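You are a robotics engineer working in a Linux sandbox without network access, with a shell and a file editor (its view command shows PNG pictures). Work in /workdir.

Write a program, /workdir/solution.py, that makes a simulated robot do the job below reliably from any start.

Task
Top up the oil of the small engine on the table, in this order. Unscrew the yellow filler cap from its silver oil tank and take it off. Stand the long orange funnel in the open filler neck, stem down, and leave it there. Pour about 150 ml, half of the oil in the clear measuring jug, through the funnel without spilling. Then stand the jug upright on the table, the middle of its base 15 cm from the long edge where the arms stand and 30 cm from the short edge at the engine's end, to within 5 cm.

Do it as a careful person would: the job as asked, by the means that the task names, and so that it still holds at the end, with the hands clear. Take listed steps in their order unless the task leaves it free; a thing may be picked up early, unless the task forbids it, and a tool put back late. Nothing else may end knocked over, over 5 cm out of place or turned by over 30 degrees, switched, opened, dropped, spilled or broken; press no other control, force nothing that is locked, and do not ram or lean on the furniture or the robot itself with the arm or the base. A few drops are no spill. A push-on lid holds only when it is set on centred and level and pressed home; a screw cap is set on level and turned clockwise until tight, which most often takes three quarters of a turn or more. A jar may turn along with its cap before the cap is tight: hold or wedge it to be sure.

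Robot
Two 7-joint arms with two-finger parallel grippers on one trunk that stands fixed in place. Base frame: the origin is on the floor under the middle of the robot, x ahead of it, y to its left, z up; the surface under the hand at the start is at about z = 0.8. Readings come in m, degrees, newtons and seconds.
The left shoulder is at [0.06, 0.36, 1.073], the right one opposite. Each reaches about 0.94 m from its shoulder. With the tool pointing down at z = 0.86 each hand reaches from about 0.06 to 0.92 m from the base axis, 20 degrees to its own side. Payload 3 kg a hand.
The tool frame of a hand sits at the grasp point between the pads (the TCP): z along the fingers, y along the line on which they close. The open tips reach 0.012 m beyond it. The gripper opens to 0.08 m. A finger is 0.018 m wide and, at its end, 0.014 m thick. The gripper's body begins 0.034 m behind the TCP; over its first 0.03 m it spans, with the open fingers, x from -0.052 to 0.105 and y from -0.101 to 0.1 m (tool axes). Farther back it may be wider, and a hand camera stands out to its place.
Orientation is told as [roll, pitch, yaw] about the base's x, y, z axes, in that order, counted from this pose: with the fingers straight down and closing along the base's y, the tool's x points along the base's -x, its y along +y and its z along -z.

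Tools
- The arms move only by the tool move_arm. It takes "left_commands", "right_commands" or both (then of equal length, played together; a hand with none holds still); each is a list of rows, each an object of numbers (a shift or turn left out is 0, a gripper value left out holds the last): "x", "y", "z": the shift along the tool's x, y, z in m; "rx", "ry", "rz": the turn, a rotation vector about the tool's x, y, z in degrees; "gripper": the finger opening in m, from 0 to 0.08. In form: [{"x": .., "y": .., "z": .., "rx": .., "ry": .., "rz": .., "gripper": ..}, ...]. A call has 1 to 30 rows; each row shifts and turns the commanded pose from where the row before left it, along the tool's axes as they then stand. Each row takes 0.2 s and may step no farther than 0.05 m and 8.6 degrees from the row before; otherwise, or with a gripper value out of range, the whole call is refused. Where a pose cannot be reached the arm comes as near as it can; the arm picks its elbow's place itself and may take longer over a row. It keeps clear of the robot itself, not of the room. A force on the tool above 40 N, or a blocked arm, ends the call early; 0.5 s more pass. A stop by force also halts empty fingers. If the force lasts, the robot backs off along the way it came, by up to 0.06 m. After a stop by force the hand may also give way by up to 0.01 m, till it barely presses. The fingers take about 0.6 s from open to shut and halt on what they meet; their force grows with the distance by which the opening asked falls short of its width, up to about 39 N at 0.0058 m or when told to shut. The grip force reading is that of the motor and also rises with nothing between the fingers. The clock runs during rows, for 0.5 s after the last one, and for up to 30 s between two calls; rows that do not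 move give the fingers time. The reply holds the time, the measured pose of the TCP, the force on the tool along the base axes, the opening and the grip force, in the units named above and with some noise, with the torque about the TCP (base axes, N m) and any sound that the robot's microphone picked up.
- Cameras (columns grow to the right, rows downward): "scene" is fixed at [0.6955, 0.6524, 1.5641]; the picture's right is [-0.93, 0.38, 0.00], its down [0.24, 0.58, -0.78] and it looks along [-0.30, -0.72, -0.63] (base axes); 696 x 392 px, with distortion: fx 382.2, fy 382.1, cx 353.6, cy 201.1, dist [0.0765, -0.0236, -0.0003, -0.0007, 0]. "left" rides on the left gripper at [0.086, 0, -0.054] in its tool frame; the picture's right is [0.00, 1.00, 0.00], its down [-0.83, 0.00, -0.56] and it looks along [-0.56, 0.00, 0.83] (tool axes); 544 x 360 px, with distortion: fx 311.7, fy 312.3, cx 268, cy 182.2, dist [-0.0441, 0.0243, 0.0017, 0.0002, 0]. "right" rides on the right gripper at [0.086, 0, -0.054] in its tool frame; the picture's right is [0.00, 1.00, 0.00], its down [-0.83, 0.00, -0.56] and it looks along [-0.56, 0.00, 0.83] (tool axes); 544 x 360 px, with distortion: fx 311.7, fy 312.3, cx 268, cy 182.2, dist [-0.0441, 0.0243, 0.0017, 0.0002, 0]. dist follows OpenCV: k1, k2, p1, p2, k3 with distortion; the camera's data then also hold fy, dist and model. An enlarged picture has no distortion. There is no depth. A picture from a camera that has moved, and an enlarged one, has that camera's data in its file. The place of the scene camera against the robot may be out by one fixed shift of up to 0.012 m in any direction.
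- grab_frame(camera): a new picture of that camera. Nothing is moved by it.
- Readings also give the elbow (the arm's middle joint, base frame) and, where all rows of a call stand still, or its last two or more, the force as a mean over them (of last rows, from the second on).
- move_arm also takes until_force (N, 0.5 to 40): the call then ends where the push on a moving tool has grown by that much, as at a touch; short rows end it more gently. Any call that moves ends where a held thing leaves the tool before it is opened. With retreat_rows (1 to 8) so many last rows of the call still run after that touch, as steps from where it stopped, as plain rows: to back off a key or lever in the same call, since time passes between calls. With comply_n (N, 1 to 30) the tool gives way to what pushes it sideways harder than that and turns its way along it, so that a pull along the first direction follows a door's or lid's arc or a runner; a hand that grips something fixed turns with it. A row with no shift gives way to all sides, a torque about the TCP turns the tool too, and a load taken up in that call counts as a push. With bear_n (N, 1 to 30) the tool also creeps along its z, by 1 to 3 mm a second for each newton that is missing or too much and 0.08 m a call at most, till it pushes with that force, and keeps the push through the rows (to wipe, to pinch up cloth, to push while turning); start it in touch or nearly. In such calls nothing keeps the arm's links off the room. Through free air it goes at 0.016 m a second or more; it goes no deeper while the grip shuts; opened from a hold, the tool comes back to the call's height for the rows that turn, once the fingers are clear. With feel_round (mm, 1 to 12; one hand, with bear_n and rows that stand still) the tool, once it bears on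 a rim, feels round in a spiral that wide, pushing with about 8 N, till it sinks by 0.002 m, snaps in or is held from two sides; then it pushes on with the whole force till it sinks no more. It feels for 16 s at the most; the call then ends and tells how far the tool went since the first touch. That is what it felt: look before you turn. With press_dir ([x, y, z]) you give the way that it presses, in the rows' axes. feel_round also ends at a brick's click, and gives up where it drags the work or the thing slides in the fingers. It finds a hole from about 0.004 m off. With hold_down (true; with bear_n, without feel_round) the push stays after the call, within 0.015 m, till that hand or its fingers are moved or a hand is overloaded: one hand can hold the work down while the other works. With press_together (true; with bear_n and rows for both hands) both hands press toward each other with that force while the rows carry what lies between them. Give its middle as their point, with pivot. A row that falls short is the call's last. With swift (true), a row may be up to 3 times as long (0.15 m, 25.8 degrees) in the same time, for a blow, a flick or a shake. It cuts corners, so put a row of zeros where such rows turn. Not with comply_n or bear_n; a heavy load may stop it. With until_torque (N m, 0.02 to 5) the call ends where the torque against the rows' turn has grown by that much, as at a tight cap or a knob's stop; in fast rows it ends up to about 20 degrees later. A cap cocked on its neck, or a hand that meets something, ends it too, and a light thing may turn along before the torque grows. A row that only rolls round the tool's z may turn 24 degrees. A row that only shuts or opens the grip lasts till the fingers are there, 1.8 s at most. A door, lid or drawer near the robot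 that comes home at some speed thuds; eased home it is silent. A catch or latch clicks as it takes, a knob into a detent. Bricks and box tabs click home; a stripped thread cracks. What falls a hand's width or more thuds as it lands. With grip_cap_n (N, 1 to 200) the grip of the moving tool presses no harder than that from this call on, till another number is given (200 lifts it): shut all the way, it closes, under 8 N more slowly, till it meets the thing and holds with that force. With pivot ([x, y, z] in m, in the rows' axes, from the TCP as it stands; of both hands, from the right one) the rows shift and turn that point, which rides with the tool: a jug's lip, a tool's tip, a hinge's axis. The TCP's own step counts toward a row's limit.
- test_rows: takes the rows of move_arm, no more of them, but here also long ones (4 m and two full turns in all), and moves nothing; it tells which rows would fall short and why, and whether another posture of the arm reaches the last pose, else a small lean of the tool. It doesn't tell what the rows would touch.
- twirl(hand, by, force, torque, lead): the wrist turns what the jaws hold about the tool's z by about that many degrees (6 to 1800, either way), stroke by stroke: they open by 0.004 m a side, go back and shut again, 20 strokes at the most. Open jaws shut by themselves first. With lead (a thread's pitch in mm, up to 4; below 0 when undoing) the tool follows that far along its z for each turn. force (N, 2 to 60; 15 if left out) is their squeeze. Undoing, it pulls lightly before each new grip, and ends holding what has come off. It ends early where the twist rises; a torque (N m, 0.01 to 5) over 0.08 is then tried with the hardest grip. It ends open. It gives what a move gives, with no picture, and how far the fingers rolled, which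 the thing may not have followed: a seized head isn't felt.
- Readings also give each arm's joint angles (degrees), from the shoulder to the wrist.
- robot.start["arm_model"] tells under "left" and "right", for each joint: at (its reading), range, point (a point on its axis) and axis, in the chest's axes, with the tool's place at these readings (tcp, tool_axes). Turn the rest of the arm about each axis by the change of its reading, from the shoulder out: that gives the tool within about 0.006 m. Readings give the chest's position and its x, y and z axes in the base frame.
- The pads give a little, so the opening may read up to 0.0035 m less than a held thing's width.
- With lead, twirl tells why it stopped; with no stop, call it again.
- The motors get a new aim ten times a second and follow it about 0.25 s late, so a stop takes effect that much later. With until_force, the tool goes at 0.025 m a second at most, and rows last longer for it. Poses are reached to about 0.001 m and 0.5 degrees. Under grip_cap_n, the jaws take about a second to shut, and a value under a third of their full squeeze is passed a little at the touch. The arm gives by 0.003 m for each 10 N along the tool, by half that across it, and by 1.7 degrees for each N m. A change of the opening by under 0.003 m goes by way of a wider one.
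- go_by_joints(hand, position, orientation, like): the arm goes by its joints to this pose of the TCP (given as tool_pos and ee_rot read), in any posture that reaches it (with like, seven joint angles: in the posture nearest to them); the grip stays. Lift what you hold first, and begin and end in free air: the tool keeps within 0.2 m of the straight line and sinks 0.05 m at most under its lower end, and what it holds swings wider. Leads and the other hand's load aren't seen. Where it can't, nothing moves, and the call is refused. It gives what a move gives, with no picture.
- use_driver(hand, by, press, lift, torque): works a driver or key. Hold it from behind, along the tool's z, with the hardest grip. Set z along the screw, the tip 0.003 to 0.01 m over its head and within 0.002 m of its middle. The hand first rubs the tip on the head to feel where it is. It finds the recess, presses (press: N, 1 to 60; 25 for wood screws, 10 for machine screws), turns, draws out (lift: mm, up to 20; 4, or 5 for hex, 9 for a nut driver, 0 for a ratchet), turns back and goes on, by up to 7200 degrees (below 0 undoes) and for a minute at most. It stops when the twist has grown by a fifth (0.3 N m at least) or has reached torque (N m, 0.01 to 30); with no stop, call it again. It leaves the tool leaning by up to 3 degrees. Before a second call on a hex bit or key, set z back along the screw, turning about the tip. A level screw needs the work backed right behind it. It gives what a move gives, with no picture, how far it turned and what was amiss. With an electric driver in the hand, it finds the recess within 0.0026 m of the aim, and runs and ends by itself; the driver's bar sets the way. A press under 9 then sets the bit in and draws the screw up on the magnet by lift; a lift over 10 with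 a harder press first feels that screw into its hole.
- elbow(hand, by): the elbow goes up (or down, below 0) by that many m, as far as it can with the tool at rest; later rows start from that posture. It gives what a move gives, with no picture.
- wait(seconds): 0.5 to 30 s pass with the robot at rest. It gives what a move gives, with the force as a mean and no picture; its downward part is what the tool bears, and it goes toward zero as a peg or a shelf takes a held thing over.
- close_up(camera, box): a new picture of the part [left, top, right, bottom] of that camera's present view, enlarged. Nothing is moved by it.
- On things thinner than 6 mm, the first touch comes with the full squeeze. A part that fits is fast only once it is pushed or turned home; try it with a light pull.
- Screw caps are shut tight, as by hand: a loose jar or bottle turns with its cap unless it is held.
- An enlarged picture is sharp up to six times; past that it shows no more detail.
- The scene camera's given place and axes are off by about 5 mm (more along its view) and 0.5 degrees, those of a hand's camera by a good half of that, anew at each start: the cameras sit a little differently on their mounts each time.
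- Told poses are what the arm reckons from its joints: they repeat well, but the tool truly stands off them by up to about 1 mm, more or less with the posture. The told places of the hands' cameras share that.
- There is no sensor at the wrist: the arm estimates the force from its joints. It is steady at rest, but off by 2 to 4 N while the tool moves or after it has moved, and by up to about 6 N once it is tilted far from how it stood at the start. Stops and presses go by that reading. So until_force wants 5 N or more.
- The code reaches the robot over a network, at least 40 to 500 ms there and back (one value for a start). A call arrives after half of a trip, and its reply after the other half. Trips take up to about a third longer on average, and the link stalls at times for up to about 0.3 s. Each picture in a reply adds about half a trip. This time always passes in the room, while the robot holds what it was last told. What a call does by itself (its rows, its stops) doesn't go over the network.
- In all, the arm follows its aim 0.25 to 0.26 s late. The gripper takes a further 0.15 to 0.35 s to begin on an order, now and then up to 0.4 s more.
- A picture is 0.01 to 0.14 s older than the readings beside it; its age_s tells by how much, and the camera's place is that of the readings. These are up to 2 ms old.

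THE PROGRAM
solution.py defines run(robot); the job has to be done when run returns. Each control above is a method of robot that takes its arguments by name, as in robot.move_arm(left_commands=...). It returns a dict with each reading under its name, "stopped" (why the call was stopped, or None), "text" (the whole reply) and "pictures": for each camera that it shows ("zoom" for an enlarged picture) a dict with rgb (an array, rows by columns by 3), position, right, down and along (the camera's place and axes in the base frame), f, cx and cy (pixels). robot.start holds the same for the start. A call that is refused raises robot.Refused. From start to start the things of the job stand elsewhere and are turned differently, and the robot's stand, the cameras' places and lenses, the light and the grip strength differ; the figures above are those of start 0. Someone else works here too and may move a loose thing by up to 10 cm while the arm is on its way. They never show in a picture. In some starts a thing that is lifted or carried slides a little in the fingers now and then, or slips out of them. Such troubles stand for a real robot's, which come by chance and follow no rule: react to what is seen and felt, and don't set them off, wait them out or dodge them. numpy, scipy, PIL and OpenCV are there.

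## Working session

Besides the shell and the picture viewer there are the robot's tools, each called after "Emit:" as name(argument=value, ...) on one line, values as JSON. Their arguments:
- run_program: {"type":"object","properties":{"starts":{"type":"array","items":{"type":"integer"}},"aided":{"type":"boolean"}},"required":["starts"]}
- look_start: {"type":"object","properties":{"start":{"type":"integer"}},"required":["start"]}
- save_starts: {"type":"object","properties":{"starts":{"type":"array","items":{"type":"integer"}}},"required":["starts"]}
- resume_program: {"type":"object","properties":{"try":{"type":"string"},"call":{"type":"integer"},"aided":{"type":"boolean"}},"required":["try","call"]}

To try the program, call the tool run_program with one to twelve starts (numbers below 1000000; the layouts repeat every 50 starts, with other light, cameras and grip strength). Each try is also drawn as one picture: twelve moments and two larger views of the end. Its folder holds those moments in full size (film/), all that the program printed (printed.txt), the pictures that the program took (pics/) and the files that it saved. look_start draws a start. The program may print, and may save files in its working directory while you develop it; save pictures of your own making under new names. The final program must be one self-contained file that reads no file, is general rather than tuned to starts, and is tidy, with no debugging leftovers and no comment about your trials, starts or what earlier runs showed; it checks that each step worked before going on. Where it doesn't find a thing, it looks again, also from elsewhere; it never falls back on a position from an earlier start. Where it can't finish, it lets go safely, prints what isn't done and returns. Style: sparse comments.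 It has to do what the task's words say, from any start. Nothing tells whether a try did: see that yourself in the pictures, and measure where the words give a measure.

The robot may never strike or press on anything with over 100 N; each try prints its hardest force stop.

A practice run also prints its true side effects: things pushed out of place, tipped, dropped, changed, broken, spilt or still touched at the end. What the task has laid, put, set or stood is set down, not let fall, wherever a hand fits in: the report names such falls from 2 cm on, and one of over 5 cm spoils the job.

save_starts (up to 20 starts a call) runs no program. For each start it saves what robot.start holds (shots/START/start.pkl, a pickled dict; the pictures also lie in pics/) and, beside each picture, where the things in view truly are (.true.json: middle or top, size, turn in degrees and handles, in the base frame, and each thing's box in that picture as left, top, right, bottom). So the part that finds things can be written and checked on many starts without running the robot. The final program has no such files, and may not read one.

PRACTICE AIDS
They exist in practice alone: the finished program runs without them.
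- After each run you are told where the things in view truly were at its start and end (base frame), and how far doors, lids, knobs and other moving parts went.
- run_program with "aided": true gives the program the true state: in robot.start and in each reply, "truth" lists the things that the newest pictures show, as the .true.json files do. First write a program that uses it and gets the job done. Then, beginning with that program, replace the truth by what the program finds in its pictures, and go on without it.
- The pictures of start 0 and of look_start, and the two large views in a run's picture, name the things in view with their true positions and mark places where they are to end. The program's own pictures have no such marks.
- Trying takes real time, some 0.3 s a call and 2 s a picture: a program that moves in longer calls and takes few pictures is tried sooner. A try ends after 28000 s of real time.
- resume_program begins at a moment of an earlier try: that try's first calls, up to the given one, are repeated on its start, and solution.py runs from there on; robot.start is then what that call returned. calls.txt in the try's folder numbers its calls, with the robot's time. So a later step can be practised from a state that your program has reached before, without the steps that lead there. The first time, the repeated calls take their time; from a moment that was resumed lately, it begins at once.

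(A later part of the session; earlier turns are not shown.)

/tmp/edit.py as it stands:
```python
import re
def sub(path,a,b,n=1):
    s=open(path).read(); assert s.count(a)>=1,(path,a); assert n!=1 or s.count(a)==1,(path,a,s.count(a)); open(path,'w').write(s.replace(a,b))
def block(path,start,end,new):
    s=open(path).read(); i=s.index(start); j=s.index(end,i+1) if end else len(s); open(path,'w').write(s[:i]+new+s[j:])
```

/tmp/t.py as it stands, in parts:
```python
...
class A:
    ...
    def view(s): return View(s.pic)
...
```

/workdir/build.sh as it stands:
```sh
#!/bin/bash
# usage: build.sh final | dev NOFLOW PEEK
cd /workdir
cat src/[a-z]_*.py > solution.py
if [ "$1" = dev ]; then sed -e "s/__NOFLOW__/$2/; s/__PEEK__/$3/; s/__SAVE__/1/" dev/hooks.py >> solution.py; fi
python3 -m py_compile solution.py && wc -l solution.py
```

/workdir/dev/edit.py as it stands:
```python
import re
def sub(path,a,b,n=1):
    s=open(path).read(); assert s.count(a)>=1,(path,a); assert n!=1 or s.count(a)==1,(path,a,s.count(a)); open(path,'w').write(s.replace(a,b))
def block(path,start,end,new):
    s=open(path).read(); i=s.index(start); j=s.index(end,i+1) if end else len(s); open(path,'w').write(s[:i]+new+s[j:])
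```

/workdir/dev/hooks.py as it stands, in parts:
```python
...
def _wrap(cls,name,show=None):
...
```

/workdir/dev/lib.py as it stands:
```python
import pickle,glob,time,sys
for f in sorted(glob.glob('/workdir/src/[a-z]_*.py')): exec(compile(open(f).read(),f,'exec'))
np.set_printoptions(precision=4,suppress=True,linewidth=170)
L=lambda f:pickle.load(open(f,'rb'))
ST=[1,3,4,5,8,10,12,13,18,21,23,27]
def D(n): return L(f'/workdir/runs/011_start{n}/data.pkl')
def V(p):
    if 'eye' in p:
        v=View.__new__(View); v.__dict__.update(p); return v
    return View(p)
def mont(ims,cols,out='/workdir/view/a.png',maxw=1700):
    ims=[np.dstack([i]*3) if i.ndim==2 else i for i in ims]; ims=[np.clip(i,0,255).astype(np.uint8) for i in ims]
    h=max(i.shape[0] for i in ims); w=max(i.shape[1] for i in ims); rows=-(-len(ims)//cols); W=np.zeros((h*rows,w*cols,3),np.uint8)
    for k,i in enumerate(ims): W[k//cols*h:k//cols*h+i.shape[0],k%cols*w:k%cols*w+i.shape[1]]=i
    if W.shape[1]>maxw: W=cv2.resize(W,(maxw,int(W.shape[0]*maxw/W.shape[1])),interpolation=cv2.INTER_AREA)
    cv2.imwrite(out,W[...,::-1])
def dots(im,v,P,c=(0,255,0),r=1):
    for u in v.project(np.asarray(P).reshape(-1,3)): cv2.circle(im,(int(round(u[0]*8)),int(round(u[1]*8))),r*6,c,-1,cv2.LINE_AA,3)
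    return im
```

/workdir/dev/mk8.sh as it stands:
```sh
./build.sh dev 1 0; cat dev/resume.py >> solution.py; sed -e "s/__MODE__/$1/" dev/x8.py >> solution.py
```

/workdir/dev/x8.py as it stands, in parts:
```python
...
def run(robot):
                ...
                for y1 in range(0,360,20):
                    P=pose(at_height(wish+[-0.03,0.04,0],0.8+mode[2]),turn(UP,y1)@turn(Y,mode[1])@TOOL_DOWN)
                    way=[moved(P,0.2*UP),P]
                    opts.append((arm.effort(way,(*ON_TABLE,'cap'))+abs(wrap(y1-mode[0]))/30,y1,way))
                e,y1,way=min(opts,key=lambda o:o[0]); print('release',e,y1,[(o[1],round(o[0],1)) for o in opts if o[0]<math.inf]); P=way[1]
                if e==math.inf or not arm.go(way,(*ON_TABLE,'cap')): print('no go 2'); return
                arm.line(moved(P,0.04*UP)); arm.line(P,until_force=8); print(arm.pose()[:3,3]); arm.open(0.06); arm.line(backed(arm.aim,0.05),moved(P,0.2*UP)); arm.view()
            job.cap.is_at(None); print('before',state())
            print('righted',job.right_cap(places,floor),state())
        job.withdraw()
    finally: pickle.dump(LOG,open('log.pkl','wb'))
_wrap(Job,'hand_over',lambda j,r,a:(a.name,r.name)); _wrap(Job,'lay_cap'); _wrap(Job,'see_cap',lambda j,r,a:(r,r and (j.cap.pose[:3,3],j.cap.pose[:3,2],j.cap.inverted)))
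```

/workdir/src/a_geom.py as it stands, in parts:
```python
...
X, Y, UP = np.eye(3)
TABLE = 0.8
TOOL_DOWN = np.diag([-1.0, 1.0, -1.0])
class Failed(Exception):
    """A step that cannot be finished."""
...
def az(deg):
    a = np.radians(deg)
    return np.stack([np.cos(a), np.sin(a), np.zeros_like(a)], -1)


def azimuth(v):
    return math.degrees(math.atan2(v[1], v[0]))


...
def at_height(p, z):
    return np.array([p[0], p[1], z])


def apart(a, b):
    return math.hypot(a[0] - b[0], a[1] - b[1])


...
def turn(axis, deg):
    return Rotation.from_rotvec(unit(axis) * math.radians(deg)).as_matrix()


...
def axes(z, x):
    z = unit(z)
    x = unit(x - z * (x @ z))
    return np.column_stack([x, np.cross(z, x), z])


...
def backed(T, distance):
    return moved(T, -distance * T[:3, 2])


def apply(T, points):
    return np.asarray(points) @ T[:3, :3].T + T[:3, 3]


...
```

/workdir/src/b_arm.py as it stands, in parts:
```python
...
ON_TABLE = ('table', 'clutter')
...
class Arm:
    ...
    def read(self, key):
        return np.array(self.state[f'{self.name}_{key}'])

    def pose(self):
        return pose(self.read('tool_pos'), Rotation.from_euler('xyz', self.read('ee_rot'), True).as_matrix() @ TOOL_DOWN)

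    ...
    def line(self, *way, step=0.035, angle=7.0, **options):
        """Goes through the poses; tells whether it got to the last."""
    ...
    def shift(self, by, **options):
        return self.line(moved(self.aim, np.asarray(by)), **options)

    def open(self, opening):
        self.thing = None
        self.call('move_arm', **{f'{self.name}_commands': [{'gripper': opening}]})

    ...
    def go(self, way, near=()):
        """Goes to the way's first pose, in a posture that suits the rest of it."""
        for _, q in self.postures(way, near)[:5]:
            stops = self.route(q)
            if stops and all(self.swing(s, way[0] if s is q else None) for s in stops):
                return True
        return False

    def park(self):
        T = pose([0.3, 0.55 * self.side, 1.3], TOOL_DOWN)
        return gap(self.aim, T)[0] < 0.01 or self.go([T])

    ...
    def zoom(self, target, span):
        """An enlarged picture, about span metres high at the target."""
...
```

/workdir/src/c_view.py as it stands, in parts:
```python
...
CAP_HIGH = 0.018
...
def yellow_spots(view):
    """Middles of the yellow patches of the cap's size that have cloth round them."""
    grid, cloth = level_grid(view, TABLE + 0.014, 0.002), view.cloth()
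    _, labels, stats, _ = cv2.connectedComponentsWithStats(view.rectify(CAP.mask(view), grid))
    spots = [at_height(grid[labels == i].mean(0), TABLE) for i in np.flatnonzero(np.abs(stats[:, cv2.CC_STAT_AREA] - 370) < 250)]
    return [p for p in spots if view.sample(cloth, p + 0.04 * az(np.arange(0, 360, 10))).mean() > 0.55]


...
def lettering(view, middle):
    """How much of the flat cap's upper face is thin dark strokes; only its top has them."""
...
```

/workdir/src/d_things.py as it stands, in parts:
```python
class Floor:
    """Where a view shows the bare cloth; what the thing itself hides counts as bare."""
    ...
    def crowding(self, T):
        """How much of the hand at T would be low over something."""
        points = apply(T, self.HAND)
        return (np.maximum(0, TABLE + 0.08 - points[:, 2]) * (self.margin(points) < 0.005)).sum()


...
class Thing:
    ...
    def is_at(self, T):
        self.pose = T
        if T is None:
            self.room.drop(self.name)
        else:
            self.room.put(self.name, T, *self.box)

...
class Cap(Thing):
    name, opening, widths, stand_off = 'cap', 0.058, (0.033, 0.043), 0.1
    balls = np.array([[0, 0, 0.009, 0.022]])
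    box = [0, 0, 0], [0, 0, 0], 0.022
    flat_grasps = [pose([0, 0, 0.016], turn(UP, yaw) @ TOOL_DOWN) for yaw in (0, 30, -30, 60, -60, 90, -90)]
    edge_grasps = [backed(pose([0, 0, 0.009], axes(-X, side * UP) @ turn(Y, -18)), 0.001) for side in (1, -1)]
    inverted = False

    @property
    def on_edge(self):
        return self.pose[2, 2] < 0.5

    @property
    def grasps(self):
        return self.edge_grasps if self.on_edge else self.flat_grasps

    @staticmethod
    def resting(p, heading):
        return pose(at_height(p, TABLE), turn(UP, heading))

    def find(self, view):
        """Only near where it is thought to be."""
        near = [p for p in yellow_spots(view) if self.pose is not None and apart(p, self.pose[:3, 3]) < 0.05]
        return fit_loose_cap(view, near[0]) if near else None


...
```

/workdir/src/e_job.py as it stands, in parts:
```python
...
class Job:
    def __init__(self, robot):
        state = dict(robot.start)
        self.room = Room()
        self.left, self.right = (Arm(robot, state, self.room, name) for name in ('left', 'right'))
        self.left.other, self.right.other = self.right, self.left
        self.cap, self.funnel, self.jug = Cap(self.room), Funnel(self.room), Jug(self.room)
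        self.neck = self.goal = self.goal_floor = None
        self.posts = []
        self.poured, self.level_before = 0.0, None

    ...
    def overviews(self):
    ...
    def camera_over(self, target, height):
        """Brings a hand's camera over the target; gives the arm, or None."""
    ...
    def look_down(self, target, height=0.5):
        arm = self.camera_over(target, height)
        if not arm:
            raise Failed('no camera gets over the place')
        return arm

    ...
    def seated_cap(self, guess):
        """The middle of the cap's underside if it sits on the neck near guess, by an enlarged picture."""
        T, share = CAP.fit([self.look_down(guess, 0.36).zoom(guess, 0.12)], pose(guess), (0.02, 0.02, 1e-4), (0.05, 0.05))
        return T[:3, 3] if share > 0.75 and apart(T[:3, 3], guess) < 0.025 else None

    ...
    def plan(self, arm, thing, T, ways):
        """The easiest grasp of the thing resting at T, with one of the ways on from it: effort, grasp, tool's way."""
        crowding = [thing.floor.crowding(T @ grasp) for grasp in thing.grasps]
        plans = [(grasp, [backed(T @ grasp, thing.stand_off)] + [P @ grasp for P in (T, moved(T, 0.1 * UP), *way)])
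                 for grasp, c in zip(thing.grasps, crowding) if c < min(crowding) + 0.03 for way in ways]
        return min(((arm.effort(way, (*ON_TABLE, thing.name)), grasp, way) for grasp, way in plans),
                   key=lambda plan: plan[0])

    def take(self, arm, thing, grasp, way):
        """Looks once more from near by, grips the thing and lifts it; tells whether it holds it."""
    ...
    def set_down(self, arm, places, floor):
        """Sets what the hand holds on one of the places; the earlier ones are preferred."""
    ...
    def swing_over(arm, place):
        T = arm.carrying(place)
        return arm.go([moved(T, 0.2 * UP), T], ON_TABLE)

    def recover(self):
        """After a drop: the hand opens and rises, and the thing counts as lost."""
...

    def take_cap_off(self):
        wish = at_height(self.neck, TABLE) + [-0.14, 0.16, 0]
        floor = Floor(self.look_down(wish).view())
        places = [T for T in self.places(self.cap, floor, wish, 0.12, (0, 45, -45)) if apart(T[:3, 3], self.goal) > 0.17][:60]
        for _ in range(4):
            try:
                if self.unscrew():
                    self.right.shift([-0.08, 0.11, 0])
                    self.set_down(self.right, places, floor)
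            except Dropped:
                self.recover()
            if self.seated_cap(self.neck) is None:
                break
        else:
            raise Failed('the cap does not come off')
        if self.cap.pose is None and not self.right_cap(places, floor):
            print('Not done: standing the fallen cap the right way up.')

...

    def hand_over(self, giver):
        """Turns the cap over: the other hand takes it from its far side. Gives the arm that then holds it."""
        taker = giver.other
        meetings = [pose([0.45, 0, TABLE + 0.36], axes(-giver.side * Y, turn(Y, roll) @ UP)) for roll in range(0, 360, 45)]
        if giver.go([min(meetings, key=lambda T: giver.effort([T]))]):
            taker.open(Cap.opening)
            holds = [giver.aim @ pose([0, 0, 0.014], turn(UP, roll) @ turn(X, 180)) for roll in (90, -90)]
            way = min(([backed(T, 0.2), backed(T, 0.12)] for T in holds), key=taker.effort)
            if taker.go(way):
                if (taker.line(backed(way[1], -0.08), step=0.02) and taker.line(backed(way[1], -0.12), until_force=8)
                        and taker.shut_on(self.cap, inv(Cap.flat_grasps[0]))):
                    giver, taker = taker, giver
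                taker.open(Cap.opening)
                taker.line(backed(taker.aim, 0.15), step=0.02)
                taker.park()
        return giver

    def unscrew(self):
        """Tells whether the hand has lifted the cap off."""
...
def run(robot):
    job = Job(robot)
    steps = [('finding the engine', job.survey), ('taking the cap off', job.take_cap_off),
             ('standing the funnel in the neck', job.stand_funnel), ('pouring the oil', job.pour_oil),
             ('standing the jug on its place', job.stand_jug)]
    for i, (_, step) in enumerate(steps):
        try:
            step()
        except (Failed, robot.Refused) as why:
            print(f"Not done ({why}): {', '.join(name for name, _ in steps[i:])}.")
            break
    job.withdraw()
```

```bash
cd /workdir && python3 - <<'E'
exec(open('/workdir/dev/edit.py').read())
sub('src/d_things.py',"""    flat_grasps = [pose([0, 0, 0.016], turn(UP, yaw) @ TOOL_DOWN) for yaw in (0, 30, -30, 60, -60, 90, -90)]
    edge_grasps = [backed(pose([0, 0, 0.009], axes(-X, side * UP) @ turn(Y, -18)), 0.001) for side in (1, -1)]
    inverted = False

    @property
    def on_edge(self):
        return self.pose[2, 2] < 0.5

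    @property
    def grasps(self):
        return self.edge_grasps if self.on_edge else self.flat_grasps

""","""    grasps = [pose([0, 0, 0.016], turn(UP, yaw) @ TOOL_DOWN) for yaw in (0, 30, -30, 60, -60, 90, -90)]
    on_edge = inverted = False

""")
s=open('src/e_job.py').read()
a=s.index("    def take_cap_off(self):"); b=s.index("    def hand_over(self, giver):")
new='''    def cap_places(self):
        wish = at_height(self.neck, TABLE) + [-0.14, 0.16, 0]
        floor = Floor(self.look_down(wish).view())
        places = self.places(self.cap, floor, wish, 0.12, (0, 45, -45))
        return [T for T in places if apart(T[:3, 3], self.goal) > 0.17][:60], floor

    def take_cap_off(self):
        places, floor = self.cap_places()
        for _ in range(4):
            try:
                if self.unscrew():
                    self.right.shift([-0.08, 0.11, 0])
                    self.set_down(self.right, places, floor)
            except Dropped:
                self.recover()
            if self.seated_cap(self.neck) is None:
                self.cap_stands = self.cap.pose is not None or self.right_cap()
                return
        raise Failed('the cap does not come off')

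    def mind_cap(self):
        if not (self.cap_stands or self.right_cap()):
            raise Failed('the fallen cap cannot be seen or reached')

    def see_cap(self, likely):
        """Seeks the loose cap, first near the likely place, and sees how it lies; tells whether it is found."""
        cap = self.cap
        cap.is_at(None)
        for overview in itertools.chain([self.look_down(likely).view()], self.overviews()):
            for spot in sorted(yellow_spots(overview), key=lambda p: apart(p, likely)):
                arm = self.camera_over(spot, 0.42)
                if arm:
                    cap.pose, view = pose(spot), arm.zoom(spot, 0.13)
                    cap.is_at(cap.find(view))
                if cap.pose is not None:
                    cap.on_edge = cap.pose[2, 2] < 0.5
                    cap.inverted = not cap.on_edge and lettering(view, cap.pose[:3, 3]) < 0.05
                    cap.floor = Floor(arm.view(), cap)
                    return True
        return False

    def right_cap(self):
        """Tells whether the fallen cap has come to stand the right way up, out of the jug's way."""
        cap = self.cap
        for _ in range(8):
            if not self.see_cap(at_height(self.neck + [-0.1, 0.16, 0] if cap.pose is None else cap.pose[:3, 3], TABLE)):
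                break
            if not (cap.on_edge or cap.inverted) and apart(cap.pose[:3, 3], self.goal) > 0.14:
                return True
            if not (self.tip_cap() if cap.on_edge else self.move_cap()):
                break
        return False

    def tip_cap(self):
        """Nudges the cap off its edge with the shut fingers; tells whether it tried."""
        middle = at_height(apply(self.cap.pose, [0, 0, CAP_HIGH / 2]), TABLE)
        heading, near = azimuth(self.cap.pose[:3, 2]), (*ON_TABLE, 'cap')
        self.left.park()
        self.right.park()
        ways = [[pose(middle + along * az(heading + back) + up * UP, turn(UP, heading + yaw) @ TOOL_DOWN)
                 for along, up in ((-0.036, 0.15), (-0.036, 0.042), (0.008, 0.042), (0, 0.15))]
                for back in (0, 180) for yaw in (0, 180)]
        effort, arm, way = min(((arm.effort(way, near) + 50 * self.cap.floor.crowding(way[1]), arm, way)
                                for arm in (self.right, self.left) for way in ways), key=lambda plan: plan[0])
        if effort == math.inf or not arm.go(way, near):
            return False
        arm.open(0.0)
        arm.line(*way[1:3], until_force=8)
        arm.line(way[3])
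        arm.open(0.08)
        return True

    def move_cap(self):
        """Stands the flat cap on a free place, turned over if it is upside down; tells whether it tried."""
        cap = self.cap
        places, floor = self.cap_places()
        self.left.park()
        self.right.park()
        effort, grasp, way, arm = min(((*self.plan(arm, cap, cap.pose, [[]]), arm) for arm in (self.right, self.left)),
                                      key=lambda plan: plan[0])
        try:
            if effort < math.inf and self.take(arm, cap, grasp, way):
                arm = self.hand_over(arm) if cap.inverted else arm
                any(self.swing_over(arm, T) for T in places[:15])
                self.set_down(arm, places, floor)
        except Dropped:
            self.recover()
        return effort < math.inf

'''
s=s[:a]+new+s[b:]
s=s.replace("Cap.flat_grasps[0]","Cap.grasps[0]")
s=s.replace("""        self.posts = []
""","""        self.posts, self.cap_stands = [], False
""")
s=s.replace("""('standing the jug on its place', job.stand_jug)]""","""('standing the jug on its place', job.stand_jug), ('leaving the cap upright on the table', job.mind_cap)]""")
open('src/e_job.py','w').write(s)
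s=open('dev/x8.py').read()
s=s.replace("job.right_cap(places,floor)","job.right_cap()").replace("_wrap(Job,'lay_cap')","_wrap(Job,'tip_cap',lambda j,r:r)")
open('dev/x8.py','w').write(s)
E
bash dev/mk8.sh "[(0,58,0.028),(0,58,0.028),(240,56,0.028)]"
```

```text
1588 solution.py
```

Emit:
resume_program(try="runs/035_start200", call=73, aided=true)

```text
start 200: the program ran to its end; ended at 423 s after 159 calls; force stops 0; side effects: none; picture: runs/037_start200/film.png
truly, at the start (base frame, m): engine oil sump middle [0.66, -0.17, 0.94], turned -90.0 degrees; long funnel middle [0.584, 0.243, 0.824], turned 118.0 degrees; oil filler neck top [0.7, -0.17, 0.947], turned -90.0 degrees; measuring jug middle [0.332, 0.111, 0.872], turned 122.0 degrees; throttle lever middle [0.798, -0.247, 1.127], turned to -0.0 degrees (shut 0.0, open 40.0); sooty spark plug middle [0.799, -0.17, 1.15], turned -90.0 degrees; oil filler cap middle [0.7, -0.17, 1.021], turned -90.0 degrees; air filter lid middle [0.831, -0.338, 1.118], turned to -0.0 degrees (shut 0.0, open 105.0); choke lever middle [0.798, -0.266, 1.047], turned to -0.0 degrees (shut 0.0, open 40.0); oil drain valve middle [0.608, -0.216, 0.894], turned to 0.0 degrees (shut 0.0, open 90.0); release button middle [0.652, -0.405, 0.928], slid to -0.0 (shut 0.0, open 0.004); used oil filter middle [0.705, -0.275, 0.896], turned -90.0 degrees; battery master switch middle [0.649, -0.351, 0.865], turned to 0.0 degrees (shut 0.0, open 90.0); crank button middle [0.653, -0.41, 0.864], slid to -0.0 (shut 0.0, open 0.004); short tape strip middle [0.537, 0.34, 0.868], turned -93.0 degrees; kinked tape strip middle [0.612, 0.338, 0.867], turned -93.0 degrees
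truly, at the end (base frame, m): engine oil sump middle [0.66, -0.17, 0.94], turned -90.0 degrees; long funnel middle [0.584, 0.243, 0.824], turned 118.0 degrees; oil filler neck top [0.7, -0.17, 0.947], turned -90.0 degrees; measuring jug middle [0.332, 0.111, 0.872], turned 122.0 degrees
truly, parts that move: throttle lever turns from 0 (shut) to 40 (open) degrees: -0 at the start, -0 to -0 on the way, -0 at the end; air filter lid turns from 0 (shut) to 105 (open) degrees: -0 at the start, -0 to -0 on the way, -0 at the end; choke lever turns from 0 (shut) to 40 (open) degrees: -0 at the start, -0 to -0 on the way, -0 at the end; oil drain valve turns from 0 (shut) to 90 (open) degrees: 0 at the start, 0 to 0 on the way, 0 at the end; release button slides from 0 (shut) to 4 (open) mm: -0 at the start, -0 to -0 on the way, -0 at the end; battery master switch turns from 0 (shut) to 90 (open) degrees: 0 at the start, 0 to 0 on the way, 0 at the end; crank button slides from 0 (shut) to 4 (open) mm: -0 at the start, -0 to -0 on the way, -0 at the end; flywheel turns from 0 (shut) to 360 (open) degrees: 0 at the start, 0 to 0 on the way, 0 at the end
release 3.722198337705448 0 [(0, np.float64(3.7)), (80, np.float64(6.7)), (240, np.float64(6.8)), (260, np.float64(5.9))]
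[0.5295 0.0297 0.828 ]
  short 26  right [0.186 0.114] [ 24.2  81.4  16.1  25.3  15.2 123.5  36.9]
before ([0.526, 0.04, 0.82], 90)
27-32 t=170 see_cap (True, (array([0.5157, 0.0426, 0.8192]), array([ 0.9994, -0.0344,  0.    ]), False))
32-40 t=191 tip_cap True
  lettering 45 0.161 ([0.498, 0.041, 0.809], 0)
40-46 t=199 see_cap (True, (array([0.4959, 0.0429, 0.8   ]), array([-0.,  0.,  1.]), np.False_))
righted True ([0.498, 0.041, 0.809], 0)
release 3.8366024887002297 0 [(0, np.float64(3.8)), (80, np.float64(6.7)), (240, np.float64(7.3)), (260, np.float64(6.5))]
[0.5299 0.0299 0.8286]
  short 58  right [0.184 0.485] [ 22.8  81.1  20.7  26.3  11.4 122.8  38. ]
before ([0.526, 0.031, 0.82], 90)
59-64 t=232 see_cap (True, (array([0.5154, 0.0326, 0.8192]), array([ 0.9999, -0.0112,  0.    ]), False))
64-70 t=252 tip_cap True
  lettering 75 0.0 ([0.549, 0.03, 0.809], 180)
70-76 t=261 see_cap (True, (array([0.5474, 0.032 , 0.8   ]), array([-0., -0.,  1.]), np.True_))
79-86 t=279 take (True, 'left', 'cap', 0.0379)
86-95 t=300 hand_over ('left', 'right')
  lettering 106 0.156 ([0.5, -0.049, 0.809], 0)
101-107 t=321 see_cap (True, (array([ 0.4986, -0.0471,  0.8   ]), array([-0.,  0.,  1.]), np.False_))
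righted True ([0.5, -0.049, 0.809], 0)
release 2.745512658194704 240 [(0, np.float64(7.7)), (80, np.float64(9.0)), (240, np.float64(2.7)), (260, np.float64(3.2))]
[0.5299 0.0302 0.8279]
before ([0.509, 0.003, 0.809], 180)
  lettering 123 0.0 ([0.509, 0.003, 0.809], 180)
119-124 t=353 see_cap (True, (array([0.5072, 0.0052, 0.8   ]), array([ 0., -0.,  1.]), np.True_))
127-135 t=375 take (True, 'right', 'cap', 0.0374)
135-144 t=395 hand_over ('right', 'left')
  lettering 155 0.167 ([0.59, 0.021, 0.809], 0)
150-156 t=419 see_cap (True, (array([0.588 , 0.0226, 0.8   ]), array([-0.,  0.,  1.]), np.False_))
righted True ([0.59, 0.021, 0.809], 0)
```

```bash
cd /workdir && ./build.sh dev 0 0 && python3 dev/smoke.py 0 12 2>&1 | tail -4
```

```text
1588 solution.py
   plan funnel [0.4242 0.1963 0.8055] -152 0.3
   plan jug [0.318 0.059 0.8  ] -15 3.7
   set right jug [ 0.325 -0.046  0.8  ] 0
12 [ 0.7   -0.07   1.012] moves 32 8.7
```

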